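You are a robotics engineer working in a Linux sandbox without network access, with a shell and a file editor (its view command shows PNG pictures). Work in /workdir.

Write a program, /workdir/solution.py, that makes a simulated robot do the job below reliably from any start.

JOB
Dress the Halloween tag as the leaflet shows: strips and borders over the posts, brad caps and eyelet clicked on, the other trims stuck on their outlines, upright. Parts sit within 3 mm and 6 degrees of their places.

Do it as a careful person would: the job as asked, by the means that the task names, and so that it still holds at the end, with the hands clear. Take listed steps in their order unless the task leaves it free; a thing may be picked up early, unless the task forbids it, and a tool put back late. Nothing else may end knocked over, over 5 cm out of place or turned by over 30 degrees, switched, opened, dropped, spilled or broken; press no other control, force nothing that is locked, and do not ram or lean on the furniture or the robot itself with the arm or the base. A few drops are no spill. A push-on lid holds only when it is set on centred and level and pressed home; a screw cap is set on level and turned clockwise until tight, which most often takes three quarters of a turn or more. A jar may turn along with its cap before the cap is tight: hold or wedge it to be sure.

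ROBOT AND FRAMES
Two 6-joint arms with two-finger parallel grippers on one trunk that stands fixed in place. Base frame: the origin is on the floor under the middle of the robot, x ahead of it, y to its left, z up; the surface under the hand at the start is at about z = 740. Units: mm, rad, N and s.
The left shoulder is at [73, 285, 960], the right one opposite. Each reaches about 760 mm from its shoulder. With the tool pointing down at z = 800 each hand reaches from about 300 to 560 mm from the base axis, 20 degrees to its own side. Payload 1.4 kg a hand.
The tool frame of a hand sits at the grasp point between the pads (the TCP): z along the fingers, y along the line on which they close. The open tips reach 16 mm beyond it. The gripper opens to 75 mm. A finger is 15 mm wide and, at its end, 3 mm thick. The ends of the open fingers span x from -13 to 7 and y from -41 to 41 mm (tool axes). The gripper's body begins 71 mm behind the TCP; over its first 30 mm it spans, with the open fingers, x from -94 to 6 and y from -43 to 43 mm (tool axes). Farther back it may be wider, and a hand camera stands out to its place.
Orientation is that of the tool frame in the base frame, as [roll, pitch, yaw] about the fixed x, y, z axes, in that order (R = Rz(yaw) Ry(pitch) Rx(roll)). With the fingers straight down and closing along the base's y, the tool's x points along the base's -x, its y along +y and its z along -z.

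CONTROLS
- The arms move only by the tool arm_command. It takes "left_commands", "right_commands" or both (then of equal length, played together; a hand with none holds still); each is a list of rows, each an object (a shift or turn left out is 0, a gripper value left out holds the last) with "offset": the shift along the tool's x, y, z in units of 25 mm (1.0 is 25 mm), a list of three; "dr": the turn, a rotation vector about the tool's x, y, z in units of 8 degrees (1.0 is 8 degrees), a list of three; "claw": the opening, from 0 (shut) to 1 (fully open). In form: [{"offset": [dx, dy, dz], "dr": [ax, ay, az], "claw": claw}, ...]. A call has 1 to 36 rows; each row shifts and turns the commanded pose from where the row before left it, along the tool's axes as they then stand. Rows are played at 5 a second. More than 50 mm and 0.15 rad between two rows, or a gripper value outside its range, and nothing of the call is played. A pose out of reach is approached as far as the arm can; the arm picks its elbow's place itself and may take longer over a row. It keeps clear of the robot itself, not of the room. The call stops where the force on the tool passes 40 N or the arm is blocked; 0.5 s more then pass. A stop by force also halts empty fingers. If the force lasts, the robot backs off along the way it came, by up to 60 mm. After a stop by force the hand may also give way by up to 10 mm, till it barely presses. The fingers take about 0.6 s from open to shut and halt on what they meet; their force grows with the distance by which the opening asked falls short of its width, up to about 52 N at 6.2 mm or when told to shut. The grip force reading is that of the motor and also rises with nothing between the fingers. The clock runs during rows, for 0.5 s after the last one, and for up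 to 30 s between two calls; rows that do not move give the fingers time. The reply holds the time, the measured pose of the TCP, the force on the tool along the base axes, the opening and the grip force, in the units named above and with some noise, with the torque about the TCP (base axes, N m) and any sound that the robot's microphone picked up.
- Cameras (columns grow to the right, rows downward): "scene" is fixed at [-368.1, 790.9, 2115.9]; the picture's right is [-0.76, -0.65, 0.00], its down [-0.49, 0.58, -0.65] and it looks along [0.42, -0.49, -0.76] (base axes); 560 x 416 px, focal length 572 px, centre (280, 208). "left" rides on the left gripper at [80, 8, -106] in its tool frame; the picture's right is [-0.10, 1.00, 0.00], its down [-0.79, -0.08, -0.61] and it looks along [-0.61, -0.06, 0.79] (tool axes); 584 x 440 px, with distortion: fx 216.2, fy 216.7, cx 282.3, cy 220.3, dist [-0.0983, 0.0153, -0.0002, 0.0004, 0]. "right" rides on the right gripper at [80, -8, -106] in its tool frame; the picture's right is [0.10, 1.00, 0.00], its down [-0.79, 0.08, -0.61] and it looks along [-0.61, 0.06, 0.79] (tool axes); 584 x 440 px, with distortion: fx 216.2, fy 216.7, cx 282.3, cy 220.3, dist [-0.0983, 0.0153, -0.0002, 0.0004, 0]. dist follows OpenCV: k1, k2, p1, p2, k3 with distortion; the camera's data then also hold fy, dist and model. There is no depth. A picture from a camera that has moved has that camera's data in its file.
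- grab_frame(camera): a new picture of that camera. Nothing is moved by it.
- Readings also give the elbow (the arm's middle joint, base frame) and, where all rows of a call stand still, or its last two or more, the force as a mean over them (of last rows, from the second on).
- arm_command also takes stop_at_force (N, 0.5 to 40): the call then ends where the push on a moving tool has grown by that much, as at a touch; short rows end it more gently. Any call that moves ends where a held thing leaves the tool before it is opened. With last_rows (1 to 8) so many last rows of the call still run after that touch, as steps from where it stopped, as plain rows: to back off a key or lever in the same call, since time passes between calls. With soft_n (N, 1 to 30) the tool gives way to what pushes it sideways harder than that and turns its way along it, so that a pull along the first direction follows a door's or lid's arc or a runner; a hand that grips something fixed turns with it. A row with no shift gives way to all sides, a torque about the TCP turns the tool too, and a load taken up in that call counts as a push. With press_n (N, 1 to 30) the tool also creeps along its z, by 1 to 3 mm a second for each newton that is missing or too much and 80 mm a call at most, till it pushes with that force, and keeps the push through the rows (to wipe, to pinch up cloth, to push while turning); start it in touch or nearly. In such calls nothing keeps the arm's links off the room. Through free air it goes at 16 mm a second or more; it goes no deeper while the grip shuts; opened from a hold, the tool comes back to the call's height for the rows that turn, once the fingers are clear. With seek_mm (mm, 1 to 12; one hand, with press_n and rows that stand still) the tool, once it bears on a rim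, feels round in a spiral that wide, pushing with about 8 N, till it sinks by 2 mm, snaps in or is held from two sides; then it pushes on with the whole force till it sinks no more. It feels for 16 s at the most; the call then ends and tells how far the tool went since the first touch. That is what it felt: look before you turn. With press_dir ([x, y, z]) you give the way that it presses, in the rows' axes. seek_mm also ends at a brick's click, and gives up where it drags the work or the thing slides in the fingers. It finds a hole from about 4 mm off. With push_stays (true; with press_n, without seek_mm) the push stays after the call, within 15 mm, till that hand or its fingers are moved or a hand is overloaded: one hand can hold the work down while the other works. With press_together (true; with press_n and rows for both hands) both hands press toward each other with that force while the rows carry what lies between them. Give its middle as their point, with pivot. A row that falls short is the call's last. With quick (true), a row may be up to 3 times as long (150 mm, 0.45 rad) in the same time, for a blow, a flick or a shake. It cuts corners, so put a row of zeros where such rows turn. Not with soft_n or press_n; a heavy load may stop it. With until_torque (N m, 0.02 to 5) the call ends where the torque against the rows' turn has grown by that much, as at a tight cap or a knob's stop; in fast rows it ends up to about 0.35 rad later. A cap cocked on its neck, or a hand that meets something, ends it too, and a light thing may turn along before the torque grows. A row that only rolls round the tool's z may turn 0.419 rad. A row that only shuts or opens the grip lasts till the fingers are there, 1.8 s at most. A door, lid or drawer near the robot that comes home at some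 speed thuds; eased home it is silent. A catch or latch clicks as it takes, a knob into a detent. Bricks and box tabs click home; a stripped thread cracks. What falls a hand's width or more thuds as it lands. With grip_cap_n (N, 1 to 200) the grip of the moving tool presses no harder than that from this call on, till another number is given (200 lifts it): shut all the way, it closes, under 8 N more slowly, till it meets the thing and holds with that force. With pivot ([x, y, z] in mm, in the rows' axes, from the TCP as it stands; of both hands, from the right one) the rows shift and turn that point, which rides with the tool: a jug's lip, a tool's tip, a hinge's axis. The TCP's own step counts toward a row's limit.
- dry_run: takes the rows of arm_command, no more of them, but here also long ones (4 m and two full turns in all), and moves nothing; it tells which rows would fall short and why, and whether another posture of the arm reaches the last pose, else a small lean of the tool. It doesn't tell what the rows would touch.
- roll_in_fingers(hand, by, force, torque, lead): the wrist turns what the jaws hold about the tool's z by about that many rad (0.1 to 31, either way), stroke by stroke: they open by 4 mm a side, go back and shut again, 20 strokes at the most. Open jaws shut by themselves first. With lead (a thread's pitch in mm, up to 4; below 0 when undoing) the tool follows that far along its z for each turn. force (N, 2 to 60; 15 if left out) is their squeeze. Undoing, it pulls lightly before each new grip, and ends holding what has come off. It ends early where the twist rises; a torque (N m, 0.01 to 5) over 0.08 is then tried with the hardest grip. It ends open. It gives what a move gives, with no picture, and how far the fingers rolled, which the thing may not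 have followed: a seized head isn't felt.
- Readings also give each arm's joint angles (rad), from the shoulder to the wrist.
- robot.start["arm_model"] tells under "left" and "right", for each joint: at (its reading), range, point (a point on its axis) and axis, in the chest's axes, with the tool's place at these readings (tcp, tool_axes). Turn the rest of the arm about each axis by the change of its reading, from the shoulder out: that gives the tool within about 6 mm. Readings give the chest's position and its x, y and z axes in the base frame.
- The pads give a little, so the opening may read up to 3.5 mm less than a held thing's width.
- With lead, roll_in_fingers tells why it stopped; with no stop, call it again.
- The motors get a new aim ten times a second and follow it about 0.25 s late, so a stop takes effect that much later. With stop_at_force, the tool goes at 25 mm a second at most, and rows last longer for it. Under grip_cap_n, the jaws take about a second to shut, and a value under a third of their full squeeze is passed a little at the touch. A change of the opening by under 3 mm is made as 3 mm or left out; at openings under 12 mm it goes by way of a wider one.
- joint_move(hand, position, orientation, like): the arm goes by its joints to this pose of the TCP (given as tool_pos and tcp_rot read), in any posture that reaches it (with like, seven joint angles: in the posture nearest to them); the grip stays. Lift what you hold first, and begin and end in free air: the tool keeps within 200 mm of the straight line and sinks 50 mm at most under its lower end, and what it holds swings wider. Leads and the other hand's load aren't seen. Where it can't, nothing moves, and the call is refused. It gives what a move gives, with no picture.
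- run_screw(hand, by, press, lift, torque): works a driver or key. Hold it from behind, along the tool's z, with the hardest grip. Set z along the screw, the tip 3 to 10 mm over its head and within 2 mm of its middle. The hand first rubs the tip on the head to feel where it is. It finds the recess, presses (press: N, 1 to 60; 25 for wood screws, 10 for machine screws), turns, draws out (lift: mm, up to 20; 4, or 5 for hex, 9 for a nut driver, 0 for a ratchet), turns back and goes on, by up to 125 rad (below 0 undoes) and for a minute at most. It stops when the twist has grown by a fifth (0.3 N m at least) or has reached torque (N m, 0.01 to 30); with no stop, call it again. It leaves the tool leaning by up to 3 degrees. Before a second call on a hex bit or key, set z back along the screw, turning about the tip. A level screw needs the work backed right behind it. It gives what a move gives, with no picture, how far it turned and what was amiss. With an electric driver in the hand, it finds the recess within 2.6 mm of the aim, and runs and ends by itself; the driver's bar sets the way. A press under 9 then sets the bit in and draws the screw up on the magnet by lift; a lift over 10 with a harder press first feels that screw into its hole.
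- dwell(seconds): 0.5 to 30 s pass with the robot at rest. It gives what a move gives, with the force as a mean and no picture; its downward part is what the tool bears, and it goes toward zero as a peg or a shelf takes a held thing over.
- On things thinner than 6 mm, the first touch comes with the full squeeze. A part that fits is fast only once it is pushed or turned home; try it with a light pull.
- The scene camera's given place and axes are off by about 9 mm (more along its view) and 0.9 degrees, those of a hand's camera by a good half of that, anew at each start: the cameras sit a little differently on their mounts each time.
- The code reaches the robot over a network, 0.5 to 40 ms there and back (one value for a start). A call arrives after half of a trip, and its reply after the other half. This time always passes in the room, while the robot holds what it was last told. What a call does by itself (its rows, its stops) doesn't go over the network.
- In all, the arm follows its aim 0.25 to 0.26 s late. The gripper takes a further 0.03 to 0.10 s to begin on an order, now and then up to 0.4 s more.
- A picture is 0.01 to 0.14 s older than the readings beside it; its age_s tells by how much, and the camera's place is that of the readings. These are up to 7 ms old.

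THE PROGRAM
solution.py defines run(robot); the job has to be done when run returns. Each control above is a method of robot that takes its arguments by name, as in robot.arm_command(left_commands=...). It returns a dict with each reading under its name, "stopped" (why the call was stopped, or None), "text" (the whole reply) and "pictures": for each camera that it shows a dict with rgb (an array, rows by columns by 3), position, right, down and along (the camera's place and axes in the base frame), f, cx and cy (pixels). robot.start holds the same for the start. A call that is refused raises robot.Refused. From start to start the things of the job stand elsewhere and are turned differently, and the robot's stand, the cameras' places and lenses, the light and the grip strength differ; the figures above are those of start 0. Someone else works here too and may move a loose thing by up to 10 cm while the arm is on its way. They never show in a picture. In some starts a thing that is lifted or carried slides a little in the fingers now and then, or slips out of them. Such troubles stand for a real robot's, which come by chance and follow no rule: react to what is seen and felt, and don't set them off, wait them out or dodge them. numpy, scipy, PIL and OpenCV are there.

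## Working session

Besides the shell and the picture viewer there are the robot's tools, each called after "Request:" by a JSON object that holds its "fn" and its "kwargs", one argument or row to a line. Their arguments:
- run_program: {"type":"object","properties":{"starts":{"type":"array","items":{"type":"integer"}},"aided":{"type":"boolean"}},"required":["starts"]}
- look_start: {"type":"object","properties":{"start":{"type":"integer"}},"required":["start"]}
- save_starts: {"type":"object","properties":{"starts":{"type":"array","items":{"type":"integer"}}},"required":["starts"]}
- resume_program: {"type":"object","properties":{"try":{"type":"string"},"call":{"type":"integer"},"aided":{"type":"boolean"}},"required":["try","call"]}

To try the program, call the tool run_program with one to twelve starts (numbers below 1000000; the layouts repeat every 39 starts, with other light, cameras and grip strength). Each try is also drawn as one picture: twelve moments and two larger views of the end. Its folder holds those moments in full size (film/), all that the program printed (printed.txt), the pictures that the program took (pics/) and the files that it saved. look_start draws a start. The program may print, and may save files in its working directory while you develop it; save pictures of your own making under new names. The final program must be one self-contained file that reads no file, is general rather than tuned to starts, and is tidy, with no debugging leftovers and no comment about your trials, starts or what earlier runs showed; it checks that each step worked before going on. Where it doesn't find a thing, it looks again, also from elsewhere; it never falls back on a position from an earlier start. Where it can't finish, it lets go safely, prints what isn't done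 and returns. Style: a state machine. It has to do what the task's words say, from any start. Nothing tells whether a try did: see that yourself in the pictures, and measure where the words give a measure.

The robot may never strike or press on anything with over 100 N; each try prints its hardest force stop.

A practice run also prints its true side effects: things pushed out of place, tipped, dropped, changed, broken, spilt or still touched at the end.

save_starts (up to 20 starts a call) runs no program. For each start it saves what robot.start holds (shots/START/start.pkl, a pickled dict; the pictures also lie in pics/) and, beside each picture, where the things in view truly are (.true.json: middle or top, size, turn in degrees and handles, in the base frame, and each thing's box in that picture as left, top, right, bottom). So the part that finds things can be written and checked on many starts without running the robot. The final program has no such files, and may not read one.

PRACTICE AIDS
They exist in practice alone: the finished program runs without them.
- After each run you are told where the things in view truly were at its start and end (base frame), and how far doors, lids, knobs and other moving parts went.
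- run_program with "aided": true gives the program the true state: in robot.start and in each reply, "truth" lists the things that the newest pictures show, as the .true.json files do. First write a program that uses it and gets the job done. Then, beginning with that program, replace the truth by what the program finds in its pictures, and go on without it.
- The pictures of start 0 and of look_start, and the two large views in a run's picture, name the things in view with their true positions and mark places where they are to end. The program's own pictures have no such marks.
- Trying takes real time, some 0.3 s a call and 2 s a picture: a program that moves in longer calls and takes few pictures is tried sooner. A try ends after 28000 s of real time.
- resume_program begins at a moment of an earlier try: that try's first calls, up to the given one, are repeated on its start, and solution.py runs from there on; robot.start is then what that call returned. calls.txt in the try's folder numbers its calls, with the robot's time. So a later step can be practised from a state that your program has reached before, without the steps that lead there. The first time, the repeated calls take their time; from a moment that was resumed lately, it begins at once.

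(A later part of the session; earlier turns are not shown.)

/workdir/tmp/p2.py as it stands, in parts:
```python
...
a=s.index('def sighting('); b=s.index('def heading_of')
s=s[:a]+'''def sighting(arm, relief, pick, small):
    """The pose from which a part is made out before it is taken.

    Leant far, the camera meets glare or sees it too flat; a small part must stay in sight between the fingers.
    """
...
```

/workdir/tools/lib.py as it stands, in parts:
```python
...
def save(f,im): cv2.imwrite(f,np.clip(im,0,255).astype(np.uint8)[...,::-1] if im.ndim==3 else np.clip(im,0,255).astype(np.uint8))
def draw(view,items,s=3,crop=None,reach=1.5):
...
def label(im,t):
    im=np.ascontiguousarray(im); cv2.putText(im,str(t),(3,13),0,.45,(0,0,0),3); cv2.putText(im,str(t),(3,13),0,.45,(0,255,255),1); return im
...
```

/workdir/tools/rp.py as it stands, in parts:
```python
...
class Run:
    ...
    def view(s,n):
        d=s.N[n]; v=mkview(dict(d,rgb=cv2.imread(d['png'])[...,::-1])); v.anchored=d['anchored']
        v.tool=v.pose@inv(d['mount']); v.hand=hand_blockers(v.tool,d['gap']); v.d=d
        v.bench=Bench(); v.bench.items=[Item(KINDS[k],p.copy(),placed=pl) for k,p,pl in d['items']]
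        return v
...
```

```bash
cd /workdir && grep -v "steer\|SLOW" runs/046_start483/trace.txt | sed -n '/APPROACH/,$p' | cut -c1-170 | head -75; grep -v "steer\|SLOW" runs/046_start483/trace.txt | tail -n 22 | cut -c1-200
```

```text
[37 t46 r73 c7] APPROACH brad cap left at [-163.    27.6   12.3] -60/0/0 gap 30 cost 2.9 to CLICK [76. 50.  6.]
   look #42 l tag=0.85/303 d[-0.3 -0.9  0.4] tool [-164.9   28.2   34.3] -60/0/0
     confirm True brad cap [-161.7   26.7   -5. ] lean 0 yaw 12 TRUE-est [-0.3  0.3  0. ] yaw 43 tilt 0
[42 t58 r88 c7] REACH 
   look #49 l tag=0.81/274 d[-0.4 -0.9 -0.4] tool [-161.7   26.8   13.1] -60/0/0
     fit brad cap 0.82/0.74/23 moved [0.6 0.2 0. ] -> [-161.1   26.8   -5. ] lean 0.0 yaw -60.0
[50 t67 r98 c7] GRIP 
   look #54 l tag=0.84/365 d[-0.9 -1.1 -0.4] tool [-162.4   27.1   36.2] -60/0/0
     fit brad cap 0.81/0.77/13 moved [-0.8  0.6 -0.1] -> [-162.8   27.    17.8] lean 0.4 yaw -60.0
     fit brad cap 0.73/0.67/11 moved [-0.7  0.5 -0.3] -> [-162.8   26.9   17.7] lean 0.8 yaw -59.9
     hold False [-0.7  0.  18.3] anchors [-162.    26.4   18. ] gap 14.7 TRUE-est [-1.   1.6  1. ] yaw 44 tilt 0
[54 t72 r109 c8] CARRY 
   look #57 l tag=0.89/391 d[-1.  -0.5 -0.6] tool [75.4 50.4 47.4] -60/0/0
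     fit brad cap 0.88/0.80/14 moved [-0.3  0.5 -0.4] -> [75.4 50.3 28.7] lean 0.2 yaw -60.2
     fit brad cap 0.93/0.89/14 moved [-0.5  0.5 -0.4] -> [75.3 50.3 28.8] lean 1.3 yaw -60.1
     hold False [-0.7  0.  18.3] anchors [75.7 49.8 29.2] gap 14.7 TRUE-est [-0.7  1.2  0.8] yaw 44 tilt 0
[57 t77 r118 c8] SEAT goal [76. 50.  6.] -60/0/0 open 27
   look #62 l tag=0.90/381 d[-0.7  0.3 -0.3] tool [75.7 50.2 31.7] -60/0/0
     fit brad cap 0.94/0.92/15 moved [-0.5  0.5 -0.4] -> [75.6 50.1 13. ] lean 0.3 yaw -60.2
     hold True [-0.  -0.2 18.7] anchors [75.6 50.1 13. ] gap 14.6 TRUE-est [-0.6  0.9  1. ] yaw 44 tilt 0
   look #64 l tag=0.88/369 d[ 0.3 -0.1  0.4] tool [76.3 49.  26.2] -60/0/0
     fit brad cap 0.94/0.94/15 moved [ 0.   0.1 -0. ] -> [76.6 49.   7.9] lean 0.2 yaw -60.1
     hold True [ 0.  -0.1 18.8] anchors [76.6 49.   7.9] gap 14.6 TRUE-est [-0.6  1.   1.1] yaw 44 tilt 0
   weak click
[65 t87 r139 c8] RELEASE 
!! The brad cap has not clicked; taking it anew where it stands.
[68 t91 r146 c8] CHOOSE bra(76,50,0) eye(-193,-130,92) bra(-150,-138,0) ora(-15,-212,0) bra(-93,-224,0) pur(25,-271,19) gre(-26,-270,0) bra(30,-338,0)
[68 t91 r146 c8] APPROACH brad cap left at [75.5 50.  25.8] 0/0/0 gap 30 cost 2.7 to CLICK [76. 50.  6.]
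   look #71 l tag=0.89/271 d[-0.5  0.4 -0.6] tool [75.3 49.2 48.1] 0/0/0
     fit brad cap 0.96/0.94/23 moved [-0.6  0.3 -0. ] -> [75.4 50.3  8.5] lean 0.0 yaw 0.5
     fault brad cap 0.83 TRUE-est [ 0.6 -0.3 -1.5] yaw 44 tilt 0
[71 t95 r151 c8] REACH 
   look #78 l tag=0.88/269 d[ 0.3 -0.2  0.7] tool [76.6 48.9 28. ] 0/0/0
     fit brad cap 0.89/0.81/25 moved [-0.4 -0.  -0. ] -> [75.  50.3  8.5] lean 0.1 yaw -0.1
[90 t112 r173 c8] GRIP 
   call 91 ['heard: snap'] None
!! Setback in grip: the fingers have not closed on the brad cap
[91 t114 r176 c8] RECOVER 
[93 t116 r179 c8] CHOOSE bra(75,50,0) eye(-193,-130,92) bra(-150,-138,0) ora(-15,-212,0) bra(-93,-224,0) pur(25,-271,19) gre(-26,-270,0) bra(30,-338,0)
[93 t116 r179 c8] APPROACH brad cap left at [75.  49.9 25.8] 45/0/0 gap 30 cost 3.0 to CLICK [76. 50.  6.]
   look #96 l tag=0.93/260 d[-0.6  0.2 -0.4] tool [74.7 49.6 47.4] 45/0/0
     fit brad cap 1.00/1.00/25 moved [-0.4 -0.9 -0. ] -> [75.  49.3  8.5] lean 0.0 yaw -0.1
     fault brad cap 0.83 TRUE-est [ 1.   0.7 -2.5] yaw 46 tilt 0
[96 t121 r184 c9] REACH 
   look #102 l tag=0.91/225 d[0.7 1.  0.4] tool [74.7 48.4 26.4] 45/0/0
     fit brad cap 1.00/1.00/28 moved [-0.2 -0.2 -0. ] -> [74.8 49.1  8.5] lean 0.0 yaw 45.0
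[103 t128 r191 c9] GRIP 
[104 t129 r195 c9] CLICK 
[107 t136 r214 c9] RELEASE 
!! The brad cap has not clicked; taking it anew where it stands.
[110 t140 r221 c9] CHOOSE bra(76,50,0) eye(-193,-130,92) bra(-150,-138,0) ora(-15,-212,0) bra(-93,-224,0) pur(25,-271,19) gre(-26,-270,0) bra(30,-338,0)
[110 t140 r221 c9] APPROACH brad cap left at [75.6 49.6 25.8] 45/0/0 gap 30 cost 1.9 to CLICK [76. 50.  6.]
   look #113 l tag=0.92/267 d[ 0.4 -0.2  0.1] tool [75.2 49.2 47.5] 45/0/0
     fit brad cap 0.96/0.94/24 moved [-1.  -0.8 -0. ] -> [75.  49.2  8.5] lean 0.0 yaw 0.2
     fault brad cap 0.83 TRUE-est [ 1.   0.8 -2.5] yaw 47 tilt 0
[113 t142 r224 c9] REACH 
   look #120 l tag=0.89/225 d[1.  1.7 0.4] tool [74.6 47.2 27.2] 45/0/0
     fit brad cap 0.86/0.77/24 moved [-0.2 -0.2 -0. ] -> [74.9 49.   8.5] lean 0.1 yaw 45.0
[124 t152 r237 c9] GRIP 
[125 t154 r240 c9] CLICK 
[128 t161 r257 c9] RELEASE 
!! The brad cap has not clicked; taking it anew where it stands.
[131 t165 r264 c9] CHOOSE 
[131 t165 r264 c9] APPROACH brad cap left at [75.6 49.6 25.8] 45/0/0 gap 30 cost 2.0 to CLICK [76. 50.  6.]
   look #134 l tag=0.91/251 d[-0.3 -0.1 -0.2] tool [75.7 49.3 47.6] 45/0/0
     fit brad cap 0.92/0.91/23 moved [-0.8 -0.5 -0. ] -> [75.2 49.5  8.5] lean 0.0 yaw -0.1
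     fault brad cap 0.83 TRUE-est [ 0.8  1.5 -2.5] yaw 47 tilt 0
[134 t166 r266 c9] REACH 
   look #141 l tag=0.87/214 d[1.  1.1 0.5] tool [75.5 48.  27.5] 45/0/0
     fit brad cap 0.79/0.71/22 moved [-0.5 -0.6 -0. ] -> [74.7 48.9  8.5] lean 0.1 yaw 45.0
[151 t182 r287 c10] GRIP 
[152 t184 r290 c10] CLICK 
[155 t191 r309 c10] RELEASE 
!! The brad cap has not clicked; taking it anew where it stands.
[158 t195 r315 c10] CHOOSE 
   look #223 l tag=0.89/218 d[0.6 1.  0.1] tool [74.8 48.5 26.2] 45/0/0
     fit brad cap 0.96/0.96/27 moved [-0.2 -0.  -0. ] -> [74.9 49.1  8.5] lean 0.1 yaw 45.1
[224 t271 r435 c11] GRIP 
[225 t273 r437 c11] CLICK 
[228 t280 r451 c11] RELEASE 
!! The brad cap has not clicked; taking it anew where it stands.
[231 t284 r456 c11] CHOOSE 
!! DEV skip brad cap
!! No eyelet is in reach; looking again.
   look #236 r tag=0.89/314 d[-0.6  0.2 -0.5] tool [-167.2 -181.4   92.5] 113/-10/0
     confirm True eyelet [-192.8 -129.8   -3.7] lean 92 yaw -85 TRUE-est [-0.2 -0.2  0.1] yaw -168 tilt 92
[236 t297 r468 c13] CHOOSE bra(76,50,0) eye(-192,-129,91) bra(-150,-138,0) ora(-15,-212,0) bra(-93,-224,0) pur(25,-271,19) gre(-26,-270,0) bra(30,-338,0)
!! No eyelet is in reach; looking again.
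   look #242 l tag=0.91/86 d[-0.8  0.3 -0.1] tool [-150.2 -102.    96.6] -134/-10/0
     confirm True eyelet [-193.3 -129.4   -3.7] lean 92 yaw -85 TRUE-est [ 0.4 -0.6  0.1] yaw -168 tilt 92
[242 t314 r483 c15] CHOOSE bra(76,50,0) eye(-193,-129,91) bra(-150,-138,0) ora(-15,-212,0) bra(-93,-224,0) pur(25,-271,19) gre(-26,-270,0) bra(30,-338,0)
!! DEV skip eyelet
[242 t314 r483 c15] INSPECT 
   look #245 l tag=0.90/317 d[ 0.7 -0.9  0.4] tool [-68.4  27.6  66.1] -47/-10/0
   look #248 l tag=0.91/419 d[ 0.5 -1.   0. ] tool [ 7.  25.5 65.8] -39/-10/0
[248 t322 r493 c15] FINISH 
!! The tag is dressed.
```

```bash
cd /workdir && grep -v "steer\|SLOW" runs/046_start485/trace.txt | sed -n '/APPROACH/,$p' | grep -v "look #.*tag=0" | cut -c1-190 | head -110; grep -B12 -A3 "cannot make" runs/046_start473/trace.txt | cut -c1-200
```

```text
[40 t53 r83 c6] APPROACH brad cap right at [  44.3 -399.4    5.8] 0/28/0 gap 30 cost 4.6 to CLICK [76. 50.  6.]
   look #43 r tag=None tool [  46.1 -398.4   32. ] 0/22/0
     confirm False brad cap [  46.3 -399.4  -13. ] lean 0 yaw -140 TRUE-est [ 7.7 -1.6  0. ] yaw 10 tilt 0
!! The brad cap is not where it was.
[43 t59 r90 c6] CHOOSE ora(0,-193,0) eye(-81,-186,91) pur(-40,-259,0) gre(10,-279,3) bra(-113,-389,0) bra(39,-388,0)
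[43 t59 r90 c6] APPROACH brad cap right at [  38.  -389.9    5.8] 45/28/0 gap 30 cost 4.8 to CLICK [76. 50.  6.]
     confirm False brad cap [  39.4 -388.5  -13. ] lean 0 yaw -10 TRUE-est [ 14.6 -12.5   0. ] yaw 10 tilt 0
!! The brad cap is not where it was.
[46 t64 r98 c7] CHOOSE ora(0,-193,0) eye(-81,-186,91) pur(-40,-259,0) gre(10,-279,3) bra(-113,-389,0) bra(-132,-263,0) bra(53,-398,0)
[46 t64 r98 c7] APPROACH brad cap left at [-132.5 -263.3   13.7] -75/16/0 gap 30 cost 3.4 to CLICK [76. 50.  6.]
   look #51 l tag=None tool [-132.1 -262.4   36.7] -75/16/0
     confirm True brad cap [-130.  -268.7   -5. ] lean 0 yaw 83 TRUE-est [-1.   1.7  0. ] yaw 21 tilt 0
[51 t77 r114 c7] REACH 
   look #58 l tag=None tool [-130.6 -266.8   11.6] -75/16/0
     fit brad cap 0.81/0.77/22 moved [ 0.   0.7 -0. ] -> [-130.  -268.    -5.1] lean 0.1 yaw -75.0
[60 t86 r127 c7] GRIP 
   look #64 l tag=None tool [-130.  -267.    34.7] -75/16/0
     fit brad cap 0.80/0.69/12 moved [ 0.3 -0.3  0.1] -> [-129.5 -267.8   16.5] lean 0.8 yaw -75.0
     fit brad cap 0.87/0.81/13 moved [ 0.5 -0.4  0. ] -> [-129.3 -267.8   16.5] lean 2.2 yaw -75.0
     hold False [ 4.5  0.  17.6] anchors [-129.9 -267.4   16.5] gap 14.9 TRUE-est [-1.1  0.5 -0.5] yaw 21 tilt 0
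[64 t91 r138 c8] CARRY 
     fit brad cap 0.93/0.87/14 moved [ 0.3 -0.1  0.3] -> [74.  47.7 27.3] lean 0.3 yaw -30.4
     fit brad cap 1.00/1.00/15 moved [ 0.3 -0.1  0.3] -> [74.  47.6 27.3] lean 0.3 yaw -30.4
     hold True [ 4.1  0.  17.4] anchors [74.  47.6 27.3] gap 14.9 TRUE-est [-0.   0.4  0.7] yaw 66 tilt 0
[67 t96 r148 c8] SEAT goal [76. 50.  6.] -30/16/0 open 27
     fit brad cap 0.87/0.74/13 moved [-0.1  0.2 -0.2] -> [75.4 49.8 14.5] lean 0.5 yaw -30.0
     fit brad cap 0.93/0.87/14 moved [-0.1  0.2 -0.4] -> [75.4 49.8 14.2] lean 4.1 yaw -30.0
     hold False [ 4.1  0.  17.4] anchors [75.5 49.6 14.6] gap 14.9 TRUE-est [-0.5  0.4  0.4] yaw 67 tilt 0
     fit brad cap 1.00/1.00/7 moved [-0.1  0.  -0.1] -> [75.7 49.7  6.9] lean 0.3 yaw -29.9
     fit brad cap 0.93/0.87/13 moved [-0.2  0.  -0.1] -> [75.6 49.6  6.9] lean 2.9 yaw -29.9
     hold False [ 4.1  0.  17.4] anchors [75.8 49.6  7. ] gap 14.9 TRUE-est [0.2 0.4 0. ] yaw 67 tilt 0
   weak click
[73 t105 r167 c8] RELEASE 
   call 75 ['heard: snap'] None
[76 t109 r173 c8] CHOOSE ora(0,-193,0) eye(-80,-186,91) pur(-40,-259,0) gre(10,-279,3) bra(-113,-389,0) bra(53,-398,0)
[76 t109 r174 c9] APPROACH eyelet left at [ -86.4 -188.4   11.3] 14/0/0 gap 32 cost 12.7 to NONE [-150.    66.     4.3]
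     confirm True eyelet [ -80.1 -188.5    4.3] lean 92 yaw -166 TRUE-est [-0.2  0.1  0.1] yaw -83 tilt 92
[79 t115 r183 c10] REACH 
     fit eyelet 0.48/0.53/29 moved [-0.5 -0.  -0. ] -> [ -80.6 -188.5    4.2] lean 92.0 yaw -165.9
[89 t126 r194 c10] GRIP 
     fit eyelet 0.43/0.42/19 moved [-1.1 -0.7 -0.1] -> [ -82.7 -187.6   24.1] lean 90.9 yaw -128.2
     fit eyelet 0.43/0.42/19 moved [-1.9 -0.6 -1.2] -> [ -83.5 -187.5   23. ] lean 86.6 yaw 2.3
     hold False [-6.7  0.   7.4] anchors [ -77.2 -185.8   24.4] gap 16.6 TRUE-est [-0.7  0.6  1.1] yaw -82 tilt 92
[93 t130 r202 c10] CARRY 
     fit eyelet 0.49/0.54/23 moved [ 0.3  0.9 -0.6] -> [-151.9   67.1   26.6] lean 92.1 yaw 81.4
     fit eyelet 0.63/0.56/31 moved [ 0.   1.2 -0.8] -> [-152.1   67.4   26.4] lean 96.9 yaw 87.5
     hold True [-5.8  0.3  8. ] anchors [-151.9   62.6   26.8] gap 16.6 TRUE-est [-0.2 -0.1 -1.2] yaw 160 tilt 96
[96 t138 r217 c11] LAY goal [-150.    66.     4.6] -90/0/0 open 29
[98 t142 r223 c11] RELEASE 
[102 t146 r230 c11] CHOOSE ora(0,-193,0) eye(-152,66,92) pur(-40,-259,0) gre(10,-279,3) bra(-113,-389,0) bra(53,-398,0)
[102 t146 r230 c11] APPROACH eyelet left at [-152.5   81.3   14.7] 90/-33/0 gap 32 cost 10.4 to CLICK [104.   0.   0.]
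     confirm True eyelet [-152.2   66.4    4.2] lean 92 yaw 91 TRUE-est [0.5 0.6 0.1] yaw 174 tilt 92
[106 t158 r241 c11] REACH 
     fit eyelet 0.76/0.88/45 moved [-0.3  0.6 -0. ] -> [-152.5   67.     4.2] lean 92.1 yaw -88.1
     fit eyelet 0.58/0.62/38 moved [ 0.  -0.1  0. ] -> [-152.5   66.9    4.2] lean 92.1 yaw -87.5
[115 t168 r255 c12] GRIP 
     fit eyelet 0.63/0.69/31 moved [-0.1  0.1 -0. ] -> [-151.4   67.2   29.2] lean 91.2 yaw -67.5
     fit eyelet 0.68/0.75/34 moved [-0.2 -0.1 -0.2] -> [-151.5   67.    29. ] lean 92.4 yaw -77.8
     hold True [ 6.7  0.1 16.6] anchors [-151.3   62.7   29.3] gap 16.4 TRUE-est [-0.5 -0.2 -0. ] yaw 176 tilt 91
[119 t173 r264 c12] CARRY 
     fit eyelet 0.54/0.45/26 moved [-0.  -0.2 -0. ] -> [104.8  -0.2  24.2] lean 10.2 yaw -0.0
     fit eyelet 0.50/0.45/24 moved [-0.2 -0.2  0. ] -> [104.6  -0.2  24.2] lean 10.6 yaw 0.0
     hold True [ 6.8 -0.1 16.6] anchors [104.   -0.2  19.8] gap 16.4 TRUE-est [-0.7  0.2 -1. ] yaw 164 tilt 11
[122 t181 r277 c12] SEAT goal [104.8  -0.   -0.1] 0/48/-1 open 29
     fit eyelet 0.50/0.39/22 moved [0.  0.1 0.1] -> [105.5  -0.6   6.8] lean 10.0 yaw -0.0
     fit eyelet 0.47/0.38/20 moved [ 0.   0.1 -0.2] -> [105.5  -0.6   6.5] lean 12.9 yaw -0.0
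     hold True [ 6.7  0.  16.6] anchors [104.7  -0.6   2.3] gap 16.4 TRUE-est [-0.4 -0.5 -0.6] yaw 164 tilt 10
     fit eyelet 0.34/0.10/12 moved [-0.1  0.  -0.3] -> [104.2   0.1   3.4] lean 10.1 yaw -0.0
     fit eyelet 0.28/0.17/9 moved [-0.5 -0.5 -0.5] -> [103.7  -0.3   3.2] lean 12.1 yaw -0.0
     hold False [ 6.7  0.  16.6] anchors [103.4   0.1  -0.7] gap 16.4 TRUE-est [-0.1 -0.1 -0.5] yaw 164 tilt 10
     fit eyelet 0.44/0.10/15 moved [-0.1 -0.  -0.3] -> [104.    0.1   3.4] lean 10.1 yaw -0.1
     fit eyelet 0.42/0.32/13 moved [-0.6 -0.5 -0.3] -> [103.5  -0.4   3.4] lean 10.3 yaw -0.0
     hold False [ 6.7  0.  16.6] anchors [103.3   0.1  -0.7] gap 16.4 TRUE-est [-0.  -0.1 -0.5] yaw 164 tilt 10
   weak click
[132 t193 r301 c13] RELEASE 
!! The eyelet has not clicked; taking it anew where it stands.
[135 t197 r306 c13] CHOOSE ora(0,-193,0) eye(104,0,0) pur(-40,-259,0) gre(10,-279,3) bra(-113,-389,0) bra(53,-398,0)
[135 t197 r307 c13] APPROACH eyelet left at [103.8   0.   19. ] 0/8/0 gap 32 cost 2.5 to CLICK [104.   0.   0.]
     fit eyelet 0.06/0.06/3 moved [ 0.4 -1.   0. ] -> [104.4  -1.    2.5] lean 0.0 yaw 0.0
     fault eyelet None TRUE-est [-21.   -1.   -4.5] yaw 86 tilt 92
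     confirm False eyelet [104.    0.    2.5] lean 0 yaw 0 TRUE-est [-21.   -1.   -4.5] yaw 86 tilt 92
!! The eyelet is not where it was.
[138 t204 r314 c14] CHOOSE ora(0,-193,0) pur(-40,-259,0) gre(10,-279,3) bra(-113,-389,0) bra(53,-398,0)
[138 t204 r314 c14] SEARCH 
[141 t207 r317 c14] CHOOSE 
[141 t207 r317 c14] SEARCH 
[144 t208 r320 c14] CHOOSE 
[144 t208 r320 c14] SEARCH 
[147 t211 r324 c14] CHOOSE 
[147 t211 r324 c14] SEARCH 
[150 t214 r328 c14] CHOOSE 
[150 t214 r328 c14] SEARCH 
[153 t217 r333 c15] CHOOSE ora(0,-193,0) pur(-40,-259,0) gre(10,-279,3) bra(-113,-389,0) bra(53,-398,0) bra(-213,-171,0)
[153 t217 r333 c15] SEARCH 
[156 t221 r337 c15] CHOOSE 
[156 t221 r337 c15] SEARCH 
[161 t229 r347 c15] CHOOSE ora(0,-193,0) pur(-40,-259,0) bra(-113,-389,0) bra(53,-398,0) bra(-213,-171,0) gre(19,-289,0)
[161 t229 r347 c15] SEARCH 
[166 t236 r355 c16] CHOOSE 
[166 t236 r355 c16] SEARCH 
   look #169 l tag=None tool [-185.7   80.7   56.3] -13/-10/0
[169 t239 r360 c16] CHOOSE 
[169 t239 r360 c16] SEARCH 
[174 t247 r370 c16] CHOOSE ora(0,-193,0) bra(-113,-389,0) bra(53,-398,0) bra(-213,-171,0) gre(19,-289,0) pur(-33,-270,0)
[174 t247 r370 c16] SEARCH 
[177 t252 r375 c17] CHOOSE ora(0,-193,0) bra(-113,-389,0) bra(53,-398,0) bra(-212,-171,0) gre(19,-289,0) pur(-33,-270,0)
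[177 t252 r375 c17] SEARCH 
   look #180 r tag=None tool [ 166.6 -299.9   49.5] 9/20/0
[180 t257 r381 c17] CHOOSE 
[180 t257 r381 c17] SEARCH 
[0 t0 r0 c1] WAKE 
   look #1 l tag=None tool [-163.2  115.6  209.9] 0/1/0
   look #8 l tag=None tool [-125.3  120.   165.1] -25/10/0
   look #11 l tag=None tool [-85.8 169.4 146.6] -60/10/0
   look #14 l tag=None tool [-125.3   11.   165.5] 0/10/0
!! Setback in wake: the left hand cannot make out the tag
[14 t16 r25 c2] RECOVER 
[15 t17 r26 c2] WAKE 
   look #16 r tag=0.73/172 d[-22.8 -60.5   2. ] tool [-229.1 -460.8  211.3] -21/13/0
```

```bash
cd /workdir && sed -n '/^\[71 t95/,/^\[93 /p' runs/046_start483/trace.txt | cut -c1-150; cd tools; cat v1.py; python - <<'EOF'
from rp import *
ims=[]
for r,ns in (('046_start485',(43,46,138,141)),('046_start473',(1,8,11,14))):
    R=Run(r)
    for n in ns: ims.append(label(draw(R.view(n),[],1),'%s %d'%(r[-3:],n)))
save('/workdir/tmp/a.png',np.vstack([np.hstack(ims[:3]),np.hstack(ims[3:6]),np.hstack(ims[6:]+[ims[0]*0])]))
EOF
```

```text
[71 t95 r151 c8] REACH 
     steer 0: [1.4 1.7] -> [1.4 1.7]
     steer 4: [1.7 2.5] -> [2.3 2.3]
   look #78 l tag=0.88/269 d[ 0.3 -0.2  0.7] tool [76.6 48.9 28. ] 0/0/0
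     fit brad cap 0.89/0.81/25 moved [-0.4 -0.  -0. ] -> [75.  50.3  8.5] lean 0.1 yaw -0.1
     steer 1: [2.6 2.3] -> [1.4 0.7]
     steer 4: [2.3 1.9] -> [1.1 2.1]
     steer 4: [1.8 2.6] -> [1.  2.1]
[90 t112 r173 c8] GRIP 
   call 91 ['heard: snap'] None
!! Setback in grip: the fingers have not closed on the brad cap
[91 t114 r176 c8] RECOVER 
[93 t116 r179 c8] CHOOSE bra(75,50,0) eye(-193,-130,92) bra(-150,-138,0) ora(-15,-212,0) bra(-93,-224,0) pur(25,-271,19) gre(-26,-270,0) bra(30,-338,0
from rp import *
R=Run(sys.argv[1]); ns=eval(sys.argv[2]); N=sorted(R.N)
ims=[]
for n in ns:
    n=min(N,key=lambda m:abs(m-n)); v=R.view(n); f=v.d['fits']
    ims.append(label(draw(v,[(KINDS[k].shape,p) for k,p,sc,c in f[-1:]],int(sys.argv[4]) if len(sys.argv)>4 else 1,eval(sys.argv[5]) if len(sys.argv)>5 else None),'%d %s %s'%(n,v.d['state'],v.d['side'])))
sheet('/workdir/tmp/a.png',ims,int(sys.argv[3]) if len(sys.argv)>3 else 3)
```

View /workdir/tmp/a.png

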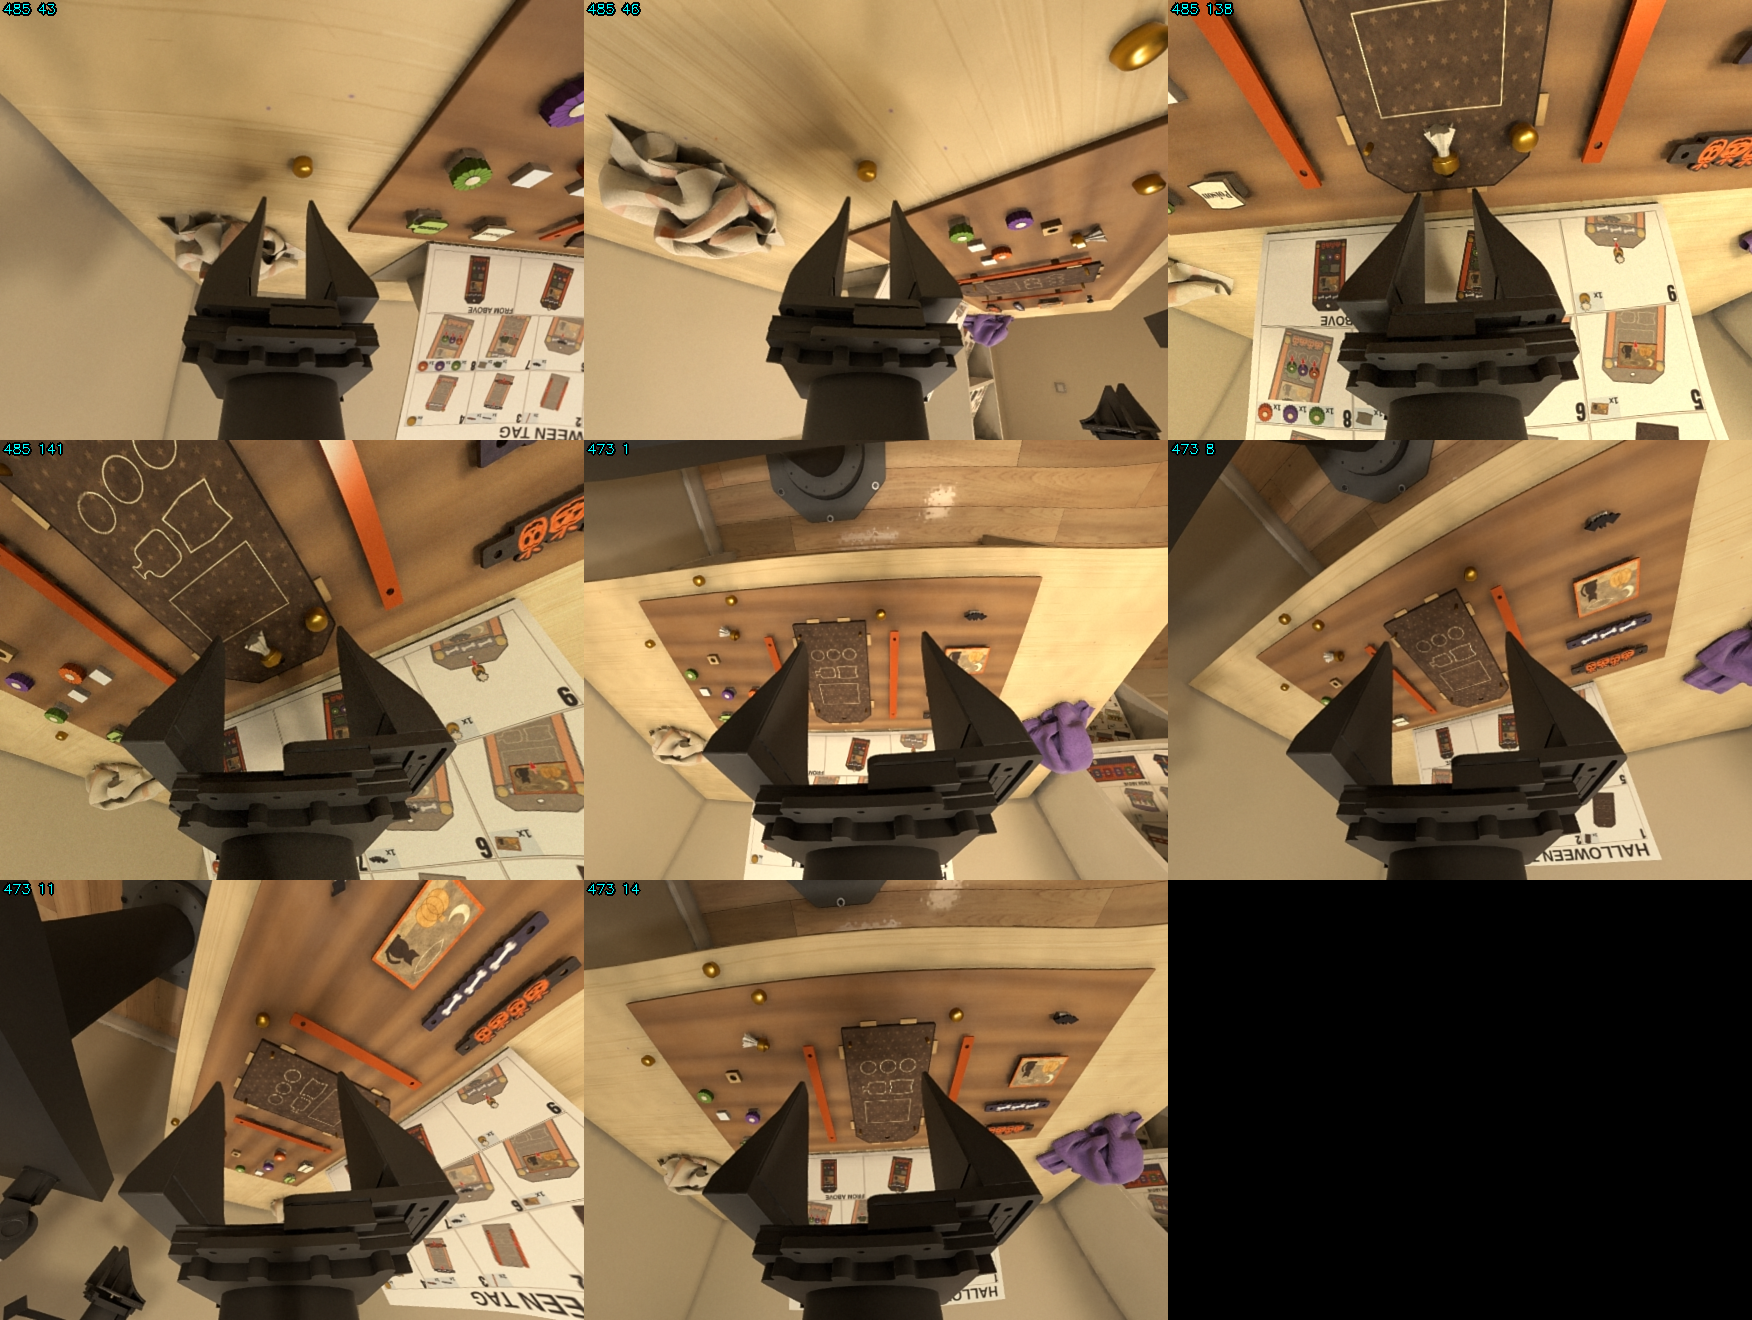

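```bash
cd /workdir && cat src/c_vision.py
```

```text
# ---------------------------------------------------------------- pictures and pose fitting

SAMPLES = np.arange(-6, 7)
STEP_FILTER = -SAMPLES * np.exp(-SAMPLES ** 2 / 4.5)
STEP_FILTER /= STEP_FILTER[:6].sum()
LINE_FILTER = (1 - SAMPLES ** 2 / 5) * np.exp(-SAMPLES ** 2 / 10)
LINE_FILTER = (LINE_FILTER - LINE_FILTER.mean()) / 2.5
DISC = cv2.getStructuringElement(cv2.MORPH_ELLIPSE, (5, 5))
SOFT, BLOOM = 1.3, 0.4      # pixels: how much more hues are blurred, and how far edges may seem to grow
LUMA = np.float32([0.299, 0.587, 0.114])
BOARD_HUE = np.array([0.32, 0.43])
BOARD_SPOTS = np.array([(x, y, BOARD_Z) for x in range(-170, 141, 20) for y in range(-320, 321, 20) if abs(y) > 120 or x < -130])


@dataclass
class Fit:
    pose: np.ndarray        # in the tag's frame
    cov: np.ndarray         # in the thing's own axes
    score: float            # share of the probes in view that found their edge
    count: int              # how many did
    weakest: float = 0.0    # that share among those that face along x, or along y

    @property
    def sure(self):
        return self.score > 0.45 and self.weakest > 0.35 and self.count >= 15


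class View:
    """One picture of a hand camera, with the camera's place and what stands in its way."""

    def __init__(self, picture):
        self.rgb = np.asarray(picture["rgb"], np.float32)
        self.focal = np.array([picture["f"], picture.get("fy", picture["f"])])
        self.centre = np.array([picture["cx"], picture["cy"]]) - 0.5
        self.dist = np.array(picture.get("dist", np.zeros(5)), float)
        self.pose, self.anchored = np.eye(4), False     # anchored: the tag has told the pose
        self.hand, self.things = [], []                 # bodies with their poses

    def heed(self, things):
        self.things = things

    def project(self, points):
        local = carry(inv(self.pose), points)
        xy = local[..., :2] / np.maximum(local[..., 2:], 1.0)
        x, y = xy[..., :1], xy[..., 1:]
        r2 = np.minimum(x * x + y * y, 9)
        k1, k2, p1, p2, k3 = self.dist
        xy = xy * (1 + r2 * (k1 + r2 * (k2 + r2 * k3)))
        xy += np.concatenate([2 * p1 * x * y + p2 * (r2 + 2 * x * x), 2 * p2 * x * y + p1 * (r2 + 2 * y * y)], -1)
        return np.where(local[..., 2:] > 5, xy * self.focal + self.centre, -1e4)

    def rays(self, pixels):
        matrix = np.array([[self.focal[0], 0, self.centre[0]], [0, self.focal[1], self.centre[1]], [0, 0, 1]])
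        xy = cv2.undistortPointsIter(np.reshape(pixels, (-1, 1, 2)).astype(float), matrix, self.dist,
                                     None, None, (3, 20, 1e-6)).reshape(-1, 2)
        return unit(at_height(xy, 1) @ self.pose[:3, :3].T)

    def on_plane(self, pixels, z):
        eye, rays = self.pose[:3, 3], self.rays(pixels)
        return eye + rays * ((z - eye[2]) / np.minimum(rays[:, 2], -1e-3))[:, None]

    def reach(self, pose, mm):
        """How many pixels to search for a thing that may be so far from this pose."""
        point = pose[:3, 3]
        return np.clip(mm * np.linalg.norm(self.project(point + np.eye(3)) - self.project(point), ord=2), 2.5, 9)

    def layers(self):
        """The colours, and what must be added to make the brightness as blurred as the camera makes the hues."""
        luma = self.rgb @ LUMA
        return np.dstack([self.rgb, cv2.GaussianBlur(luma, (0, 0), SOFT) - luma])

    def sample(self, pixels, soft=False):
        pixels = np.asarray(pixels, np.float32)
        values = cv2.remap(self.layers, pixels.reshape(len(pixels), -1, 2), None, cv2.INTER_CUBIC,
                           borderMode=cv2.BORDER_REPLICATE).reshape(*pixels.shape[:-1], 4)
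        return values[..., :3] + values[..., 3:] * soft

    def sees(self, points, margin=1.0):
        pixels = self.project(points)
        seen = (pixels > 4).all(1) & (pixels < np.array(self.rgb.shape[1::-1]) - 5).all(1)
        eye = self.pose[:3, 3]
        rays = unit(points - eye)
        for solid, pose in self.hand + self.things:
            toward = carry(pose, solid.centre) - eye
            near = seen & ((rays @ toward) ** 2 > toward @ toward - (solid.radius + 2 * margin) ** 2)
            if near.any():
                back = inv(pose)
                seen[near] = ~solid.hides(carry(back, eye), carry(back, points[near]), margin)
        return seen

    def silhouette(self, solid, pose):
        """Probes round the outline that a convex body shows."""
        pixels = self.project(carry(pose, solid.corners))
        local = carry(inv(self.pose) @ pose, solid.corners)
        if (local[:, 2] < 5).any():
            return NO_PROBES
        order = cv2.convexHull((local[:, :2] / local[:, 2:]).astype(np.float32), returnPoints=False).ravel()
        order = np.r_[order, order[0]]
        corners = solid.corners[order]
        run = np.r_[0, np.cumsum(np.linalg.norm(np.diff(pixels[order], axis=0), axis=1))]
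        count = int(np.clip(run[-1] / 3, 16, 160))
        marks = (np.arange(count) + 0.5) / count * run[-1]
        points = np.stack([np.interp(marks, run, corners[:, k]) for k in range(3)], 1)
        along = unit(np.diff(corners, axis=0))[np.searchsorted(run, marks) - 1]
        outward = unit(np.cross(along, points - carry(inv(pose), self.pose[:3, 3])))
        return probe_rows(points, along, outward, solid.tint)

    def probes(self, shape, pose):
        """The shape's probes that this picture should show."""
        eye = carry(inv(pose), self.pose[:3, 3])
        rim = shape.rim.copy()
        rim[((eye - rim[:, :3]) * rim[:, 6:9]).sum(1) > 0, 2] = shape.foot
        groups = [rim, shape.marks[shape.marks[:, 2] < eye[2]] if shape.facing_up else shape.marks]
        if eye[2] < -0.35 * norm(eye):
            groups.append(shape.beneath)
        for solid in shape.solids:
            rows = self.silhouette(solid, pose)
            for other in shape.solids:
                if other is not solid:
                    rows = rows[~other.hides(eye, rows[:, :3], 0.3 if other.tint is solid.tint else -0.3)]
            groups.append(rows)
        rows = np.concatenate(groups)
        return rows[self.sees(carry(pose, rows[:, :3]))] if len(rows) else rows

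    def measure(self, rows, pose, reach):
        """Look for each probe's edge across its line, up to reach pixels away.

        Gives the offsets in pixels, their rates of change with the pose and with the blooming
        of edges, the contrasts, and which probes were fit to be used.
        """
        points, turn = carry(pose, rows[:, :3]), pose[:3, :3]
        pixels = self.project(points)
        rate = np.stack([self.project(points + 0.05 * axis) - pixels for axis in turn.T], -1) / 0.05
        along = unit(np.einsum("nij,nj->ni", rate, rows[:, 3:6]))
        across = np.c_[along[:, 1], -along[:, 0]]
        scale = np.einsum("ni,nij,nj->n", across, rate, rows[:, 6:9])
        across *= np.sign(scale)[:, None]
        width, room = rows[:, 12] * abs(scale), rows[:, 13] * abs(scale)
        pitch = np.maximum(np.maximum(0.5, width / 5), reach / 12)
        half = int(math.ceil(reach / max(0.5, reach / 12))) + 1
        offsets = np.arange(-half - 6, half + 7) * pitch[:, None]
        line = pixels[:, None] + offsets[..., None] * across[:, None]
        hue_only = abs(rows[:, 9:12].sum(1))[:, None, None] < 0.1
        profile = sum(self.sample(line + side * along[:, None], hue_only) for side in (-0.8, 0, 0.8)) / 3 + 12
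        signal = np.log(np.maximum(profile, 1)) if reach > 3 else profile / profile.mean(1, keepdims=True)
        windows = np.lib.stride_tricks.sliding_window_view(signal, 13, 1)
        change = np.einsum("nsck,nk->nsc", windows, np.where(rows[:, 12:13] > 0, LINE_FILTER, STEP_FILTER))
        answer = np.einsum("nsc,nc->ns", change, rows[:, 9:12])
        glare = profile[:, 6:-6].min(2).max(1) > 205
        either = np.maximum(answer, change.mean(2) * 0.7)
        answer = np.where((glare & (rows[:, 9] > 0))[:, None], either, answer)
        left, middle, right, offsets = answer[:, :-2], answer[:, 1:-1], answer[:, 2:], offsets[:, 7:-7]
        peaks = (middle >= left) & (middle > right) & (abs(offsets) <= np.minimum(reach + 0.5, room)[:, None])
        merit = np.where(peaks, middle * np.exp(-0.5 * (offsets / reach) ** 2), -1)
        pick = np.arange(len(rows)), merit.argmax(1)
        bend = np.minimum(left[pick] - 2 * middle[pick] + right[pick], -1e-9)
        offset = offsets[pick] + pitch * np.clip(0.5 * (left[pick] - right[pick]) / bend, -1, 1)
        gradient = np.einsum("ni,nij->nj", across, rate)
        usable = room >= min(reach, 8)
        contrast = np.where((merit[pick] > 0) & usable, middle[pick], 0)
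        return offset, np.c_[gradient, np.cross(rows[:, :3], gradient), width == 0], contrast, usable

    def fit(self, shape, guess, cov, reach=5.0, start=None):
        """Move a shape from its guessed pose, with that covariance, onto its edges in the picture."""
        pose, prior = guess if start is None else start, np.linalg.inv(block_diag(cov, BLOOM ** 2))
        reaches = np.geomspace(reach, 1.5, 2 + int(2.2 * math.log(reach / 1.5)))
        for reach in reaches:
            rows = self.probes(shape, pose)
            if len(rows) < 6:
                return Fit(guess, cov, 0.0, 0)
            offset, rate, contrast, usable = self.measure(rows, pose, reach)
            trust = np.clip(contrast / shape.contrast - 0.5, 0, 1)
            moved, step = np.r_[untwist(inv(guess) @ pose), 0], np.zeros(7)
            for slack in np.geomspace(reach, max(0.3, reach / 6), 5):
                miss = offset - rate @ step
                weight = trust / (1 + (miss / slack) ** 2) ** 2
                weight *= min(1, 60 / (weight.sum() + 1e-9)) / max(0.35, reach / 5) ** 2
                known = prior + rate.T @ (rate * weight[:, None])
                step = np.linalg.solve(known, rate.T @ (weight * offset) - prior @ moved)
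            pose = pose @ twist(step[:6])
        found = (abs(offset - rate @ step) < 0.8) & (contrast > shape.contrast * 0.7)
        facing = rows[:, 6:8] ** 2
        return Fit(pose, np.linalg.inv(known)[:6, :6], found.sum() / max(usable.sum(), 1), int(found.sum()),
                   ((found @ facing + 1) / (usable @ facing + 1)).min())

    def best_fit(self, shape, guess, cov, reach):
        """The best of the fits from the guess and from poses that are a little off it."""
        def merit(fit):
            moved = untwist(inv(guess) @ fit.pose)
            return (fit.score + fit.weakest / 2) * min(fit.count, 30) - 0.25 * moved @ np.linalg.solve(cov, moved)

        points, steps = self.probes(shape, guess)[:, :3], 1.2 * np.linalg.cholesky(cov).T
        pixels, starts = self.project(carry(guess, points)), [guess]
        for start in (guess @ twist(step) for step in (*steps, *-steps)):
            starts += [start] * bool((abs(self.project(carry(start, points)) - pixels) > 2).any())
        return max([self.fit(shape, guess, cov, reach), *(self.fit(shape, guess, cov, 2.3, start) for start in starts)], key=merit)

    def section(self, plane, half, step):
        """A square of the x-y plane of this pose as a picture in log colour, and where it is in view."""
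        count = 4 * int(half / step / 4 + 1)
        axis = np.arange(-count, count + 1, 4) * step
        coarse = carry(plane, at_height(np.stack(np.meshgrid(axis, axis, indexing="ij"), -1).reshape(-1, 2), 0))
        layers = np.c_[self.project(coarse), self.sees(coarse, 2.0)].reshape(len(axis), -1, 3).astype(np.float32)
        layers = cv2.warpAffine(layers, np.eye(2, 3) * 4, (2 * count + 1,) * 2)
        return np.log(np.maximum(self.sample(layers[..., :2]), 0) + 12), layers[..., 2] > 0.99

    def shadow(self, plane, size, step, bodies):
        """The cells of such a section in which these bodies show."""
        mask, back = np.zeros((size, size), np.uint8), inv(plane)
        eye = carry(back, self.pose[:3, 3])
        for corners in bodies:
            corners = carry(back, corners)
            cells = (eye + (corners - eye) / np.maximum(1 - corners[:, 2:] / eye[2], 0.05))[:, :2] / step + size // 2
            cv2.fillConvexPoly(mask, cv2.convexHull(np.round(cells[:, ::-1] * 8).astype(np.int32)), 1, shift=3)
        return mask

    def scan(self, shape, centre, half, z, yaws, step=1.25, count=3):
        """Likely poses of a flat shape that lies at height z, up to half away from the centre."""
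        rows = np.r_[shape.marks, shape.rim]
        rows = rows[::1 + len(rows) // 130]
        border = int(np.linalg.norm(rows[:, :2], axis=1).max() / step) + 2
        image, seen = self.section(flat(*centre[:2], z + rows[:, 2].max()), half + border * step, step)
        size = len(image) - 2 * border

        @functools.lru_cache(None)
        def slopes(tint):
            level = cv2.GaussianBlur(image @ np.float32(tint), (0, 0), 0.8)
            return np.gradient(level)

        @functools.lru_cache(None)
        def answer(tint, heading):
            along_x, along_y = slopes(tint)
            steep = np.hypot(along_x, along_y) + 1e-6
            facing = -(along_x * math.cos(heading * math.pi / 8) + along_y * math.sin(heading * math.pi / 8)) / steep
            value = np.maximum(facing, 0) ** 4 * np.minimum(steep / (0.3 * shape.contrast), 1) ** 2
            return np.where(seen, cv2.dilate(value, np.ones((3, 3))), np.float32(0.4))

        scores = np.zeros((len(yaws), size, size), np.float32)
        for score, yaw in zip(scores, yaws):
            cells = np.round(rows[:, :3] @ rot(EZ * yaw).T / step).astype(int) + border
            headings = np.round((np.arctan2(rows[:, 7], rows[:, 6]) + yaw) * 8 / math.pi).astype(int) % 16
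            for (i, j, _), heading, tint in zip(cells, headings, rows[:, 9:12]):
                score += answer(tuple(tint), heading)[i:i + size, j:j + size]
        best, poses = cv2.GaussianBlur(scores.max(0), (0, 0), 0.7) / len(rows), []
        while len(poses) < count and best.max() > 0.5:
            i, j = np.unravel_index(best.argmax(), best.shape)
            poses.append(flat(*(centre[:2] + (np.array([i, j]) - size // 2) * step), z, yaws[scores[:, i, j].argmax()]))
            cv2.circle(best, (int(j), int(i)), int(12 / step), 0, -1)
        return poses

    def board_hue(self):
        points = BOARD_SPOTS[self.sees(BOARD_SPOTS, 3.0)]
        if len(points) <= 20:
            return BOARD_HUE
        return np.median(-np.diff(np.log(np.maximum(self.sample(self.project(points)), 0) + 12)), 0)

    def likeness(self, image, hue):
        """How far each cell of a section has this hue, from -1 to 1."""
        chroma, along = -np.diff(image) - self.board_hue, unit(hue) / norm(hue)
        return np.float32(np.clip((chroma @ along - 1.3 * abs(chroma @ (along[::-1] * (1, -1))) - 0.22) / 0.15, -1, 1))

    def patches(self, known):
        """Small patches of each hue, off the bodies known to have it: the hue and a point on the line of sight."""
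        plane, step, found = flat(0, -130, 0), 2.5, []
        image, seen = self.section(plane, 480, step)
        for hue, bodies in known.items():
            free = cv2.dilate(self.shadow(plane, len(image), step, bodies), np.ones((3, 3))) == 0
            mask = cv2.morphologyEx(np.float32(seen & free & (self.likeness(image, hue) > 0.3)), cv2.MORPH_CLOSE, DISC)
            level = cv2.GaussianBlur(mask, (0, 0), 2.4) - cv2.GaussianBlur(mask, (0, 0), 8)
            for cell in np.argwhere((level > 0.22) & (level == cv2.dilate(level, np.ones((7, 7))))):
                found.append((hue, carry(plane, (*(cell - len(image) // 2) * step, 0))))
        return found


class Portrait:
    """A square of a picture, faced straight on, that is compared with how round parts would look there."""

    STEP, PLAY = 0.8, 9

    def __init__(self, view, point, hue, pale_bodies):
        toward = unit(view.pose[:3, 3] - point)
        across = unit(np.cross(view.pose[:3, 1], toward))
        self.view, self.plane = view, frame(point, np.array([across, np.cross(toward, across), toward]).T)
        image, seen = view.section(self.plane, 31, self.STEP)
        image, self.size = cv2.GaussianBlur(image, (0, 0), 0.7), len(image)
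        middle = np.s_[self.size // 2 - 10:self.size // 2 + 11]
        self.share_seen = seen[middle, middle].mean()
        plain = seen & (view.shadow(self.plane, self.size, self.STEP, pale_bodies) == 0)
        yellow = image[..., 1] - image[..., 2]
        grey = plain * np.clip((np.percentile(yellow[plain] if plain.any() else yellow, 30) - yellow - 0.03) / 0.04, -1, 1)
        body = view.likeness(image, hue)
        spot = -body
        if hue == GOLD_HUE:
            hollow = cv2.morphologyEx(image[..., :2].mean(2), cv2.MORPH_BLACKHAT, np.ones((9, 9)))
            body, spot = cv2.morphologyEx(body, cv2.MORPH_CLOSE, DISC), 1 + 3 * np.clip((hollow - 0.2) / 0.2, -1, 1)
            spot = np.where(body > 0, spot, -2)
        self.evidence = np.float32(np.dstack([body, spot, 0.6 * grey]) * seen[..., None])

    def match(self, kind, turn):
        """The share of the part that is borne out when it is turned so, and where its middle then lies."""
        size, local = self.size - 2 * self.PLAY, self.plane[:3, :3].T @ turn
        solids = sorted(kind.shape.solids, key=lambda solid: (local @ solid.centre)[2])
        layers = [(solid.corners, 2 * (solid.tint is GREY)) for solid in solids]
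        spot = kind.shape.marks if local[2, 2] > 0.15 else kind.shape.beneath if local[2, 2] < -0.35 else NO_PROBES
        template = np.zeros((size, size, 3), np.uint8)
        for corners, layer in layers + [(spot[:, :3], 1)] * bool(len(spot)):
            cells = (corners - kind.middle) @ local[1::-1].T / self.STEP + size // 2
            cv2.fillConvexPoly(template, cv2.convexHull(np.round(cells * 8).astype(np.int32)), np.eye(3)[layer] * 255, cv2.LINE_AA, 3)
        template = cv2.erode(template, np.ones((2, 2))) / np.float32(255)
        scores = cv2.matchTemplate(self.evidence, template, cv2.TM_CCORR)
        cell = np.array(np.unravel_index(scores.argmax(), scores.shape))
        shift = (cell - self.PLAY + 0.5) * self.STEP
        return scores.max() * self.STEP ** 2 / (200 if kind.hue == GOLD_HUE else 420), carry(self.plane, (*shift, 0))
```

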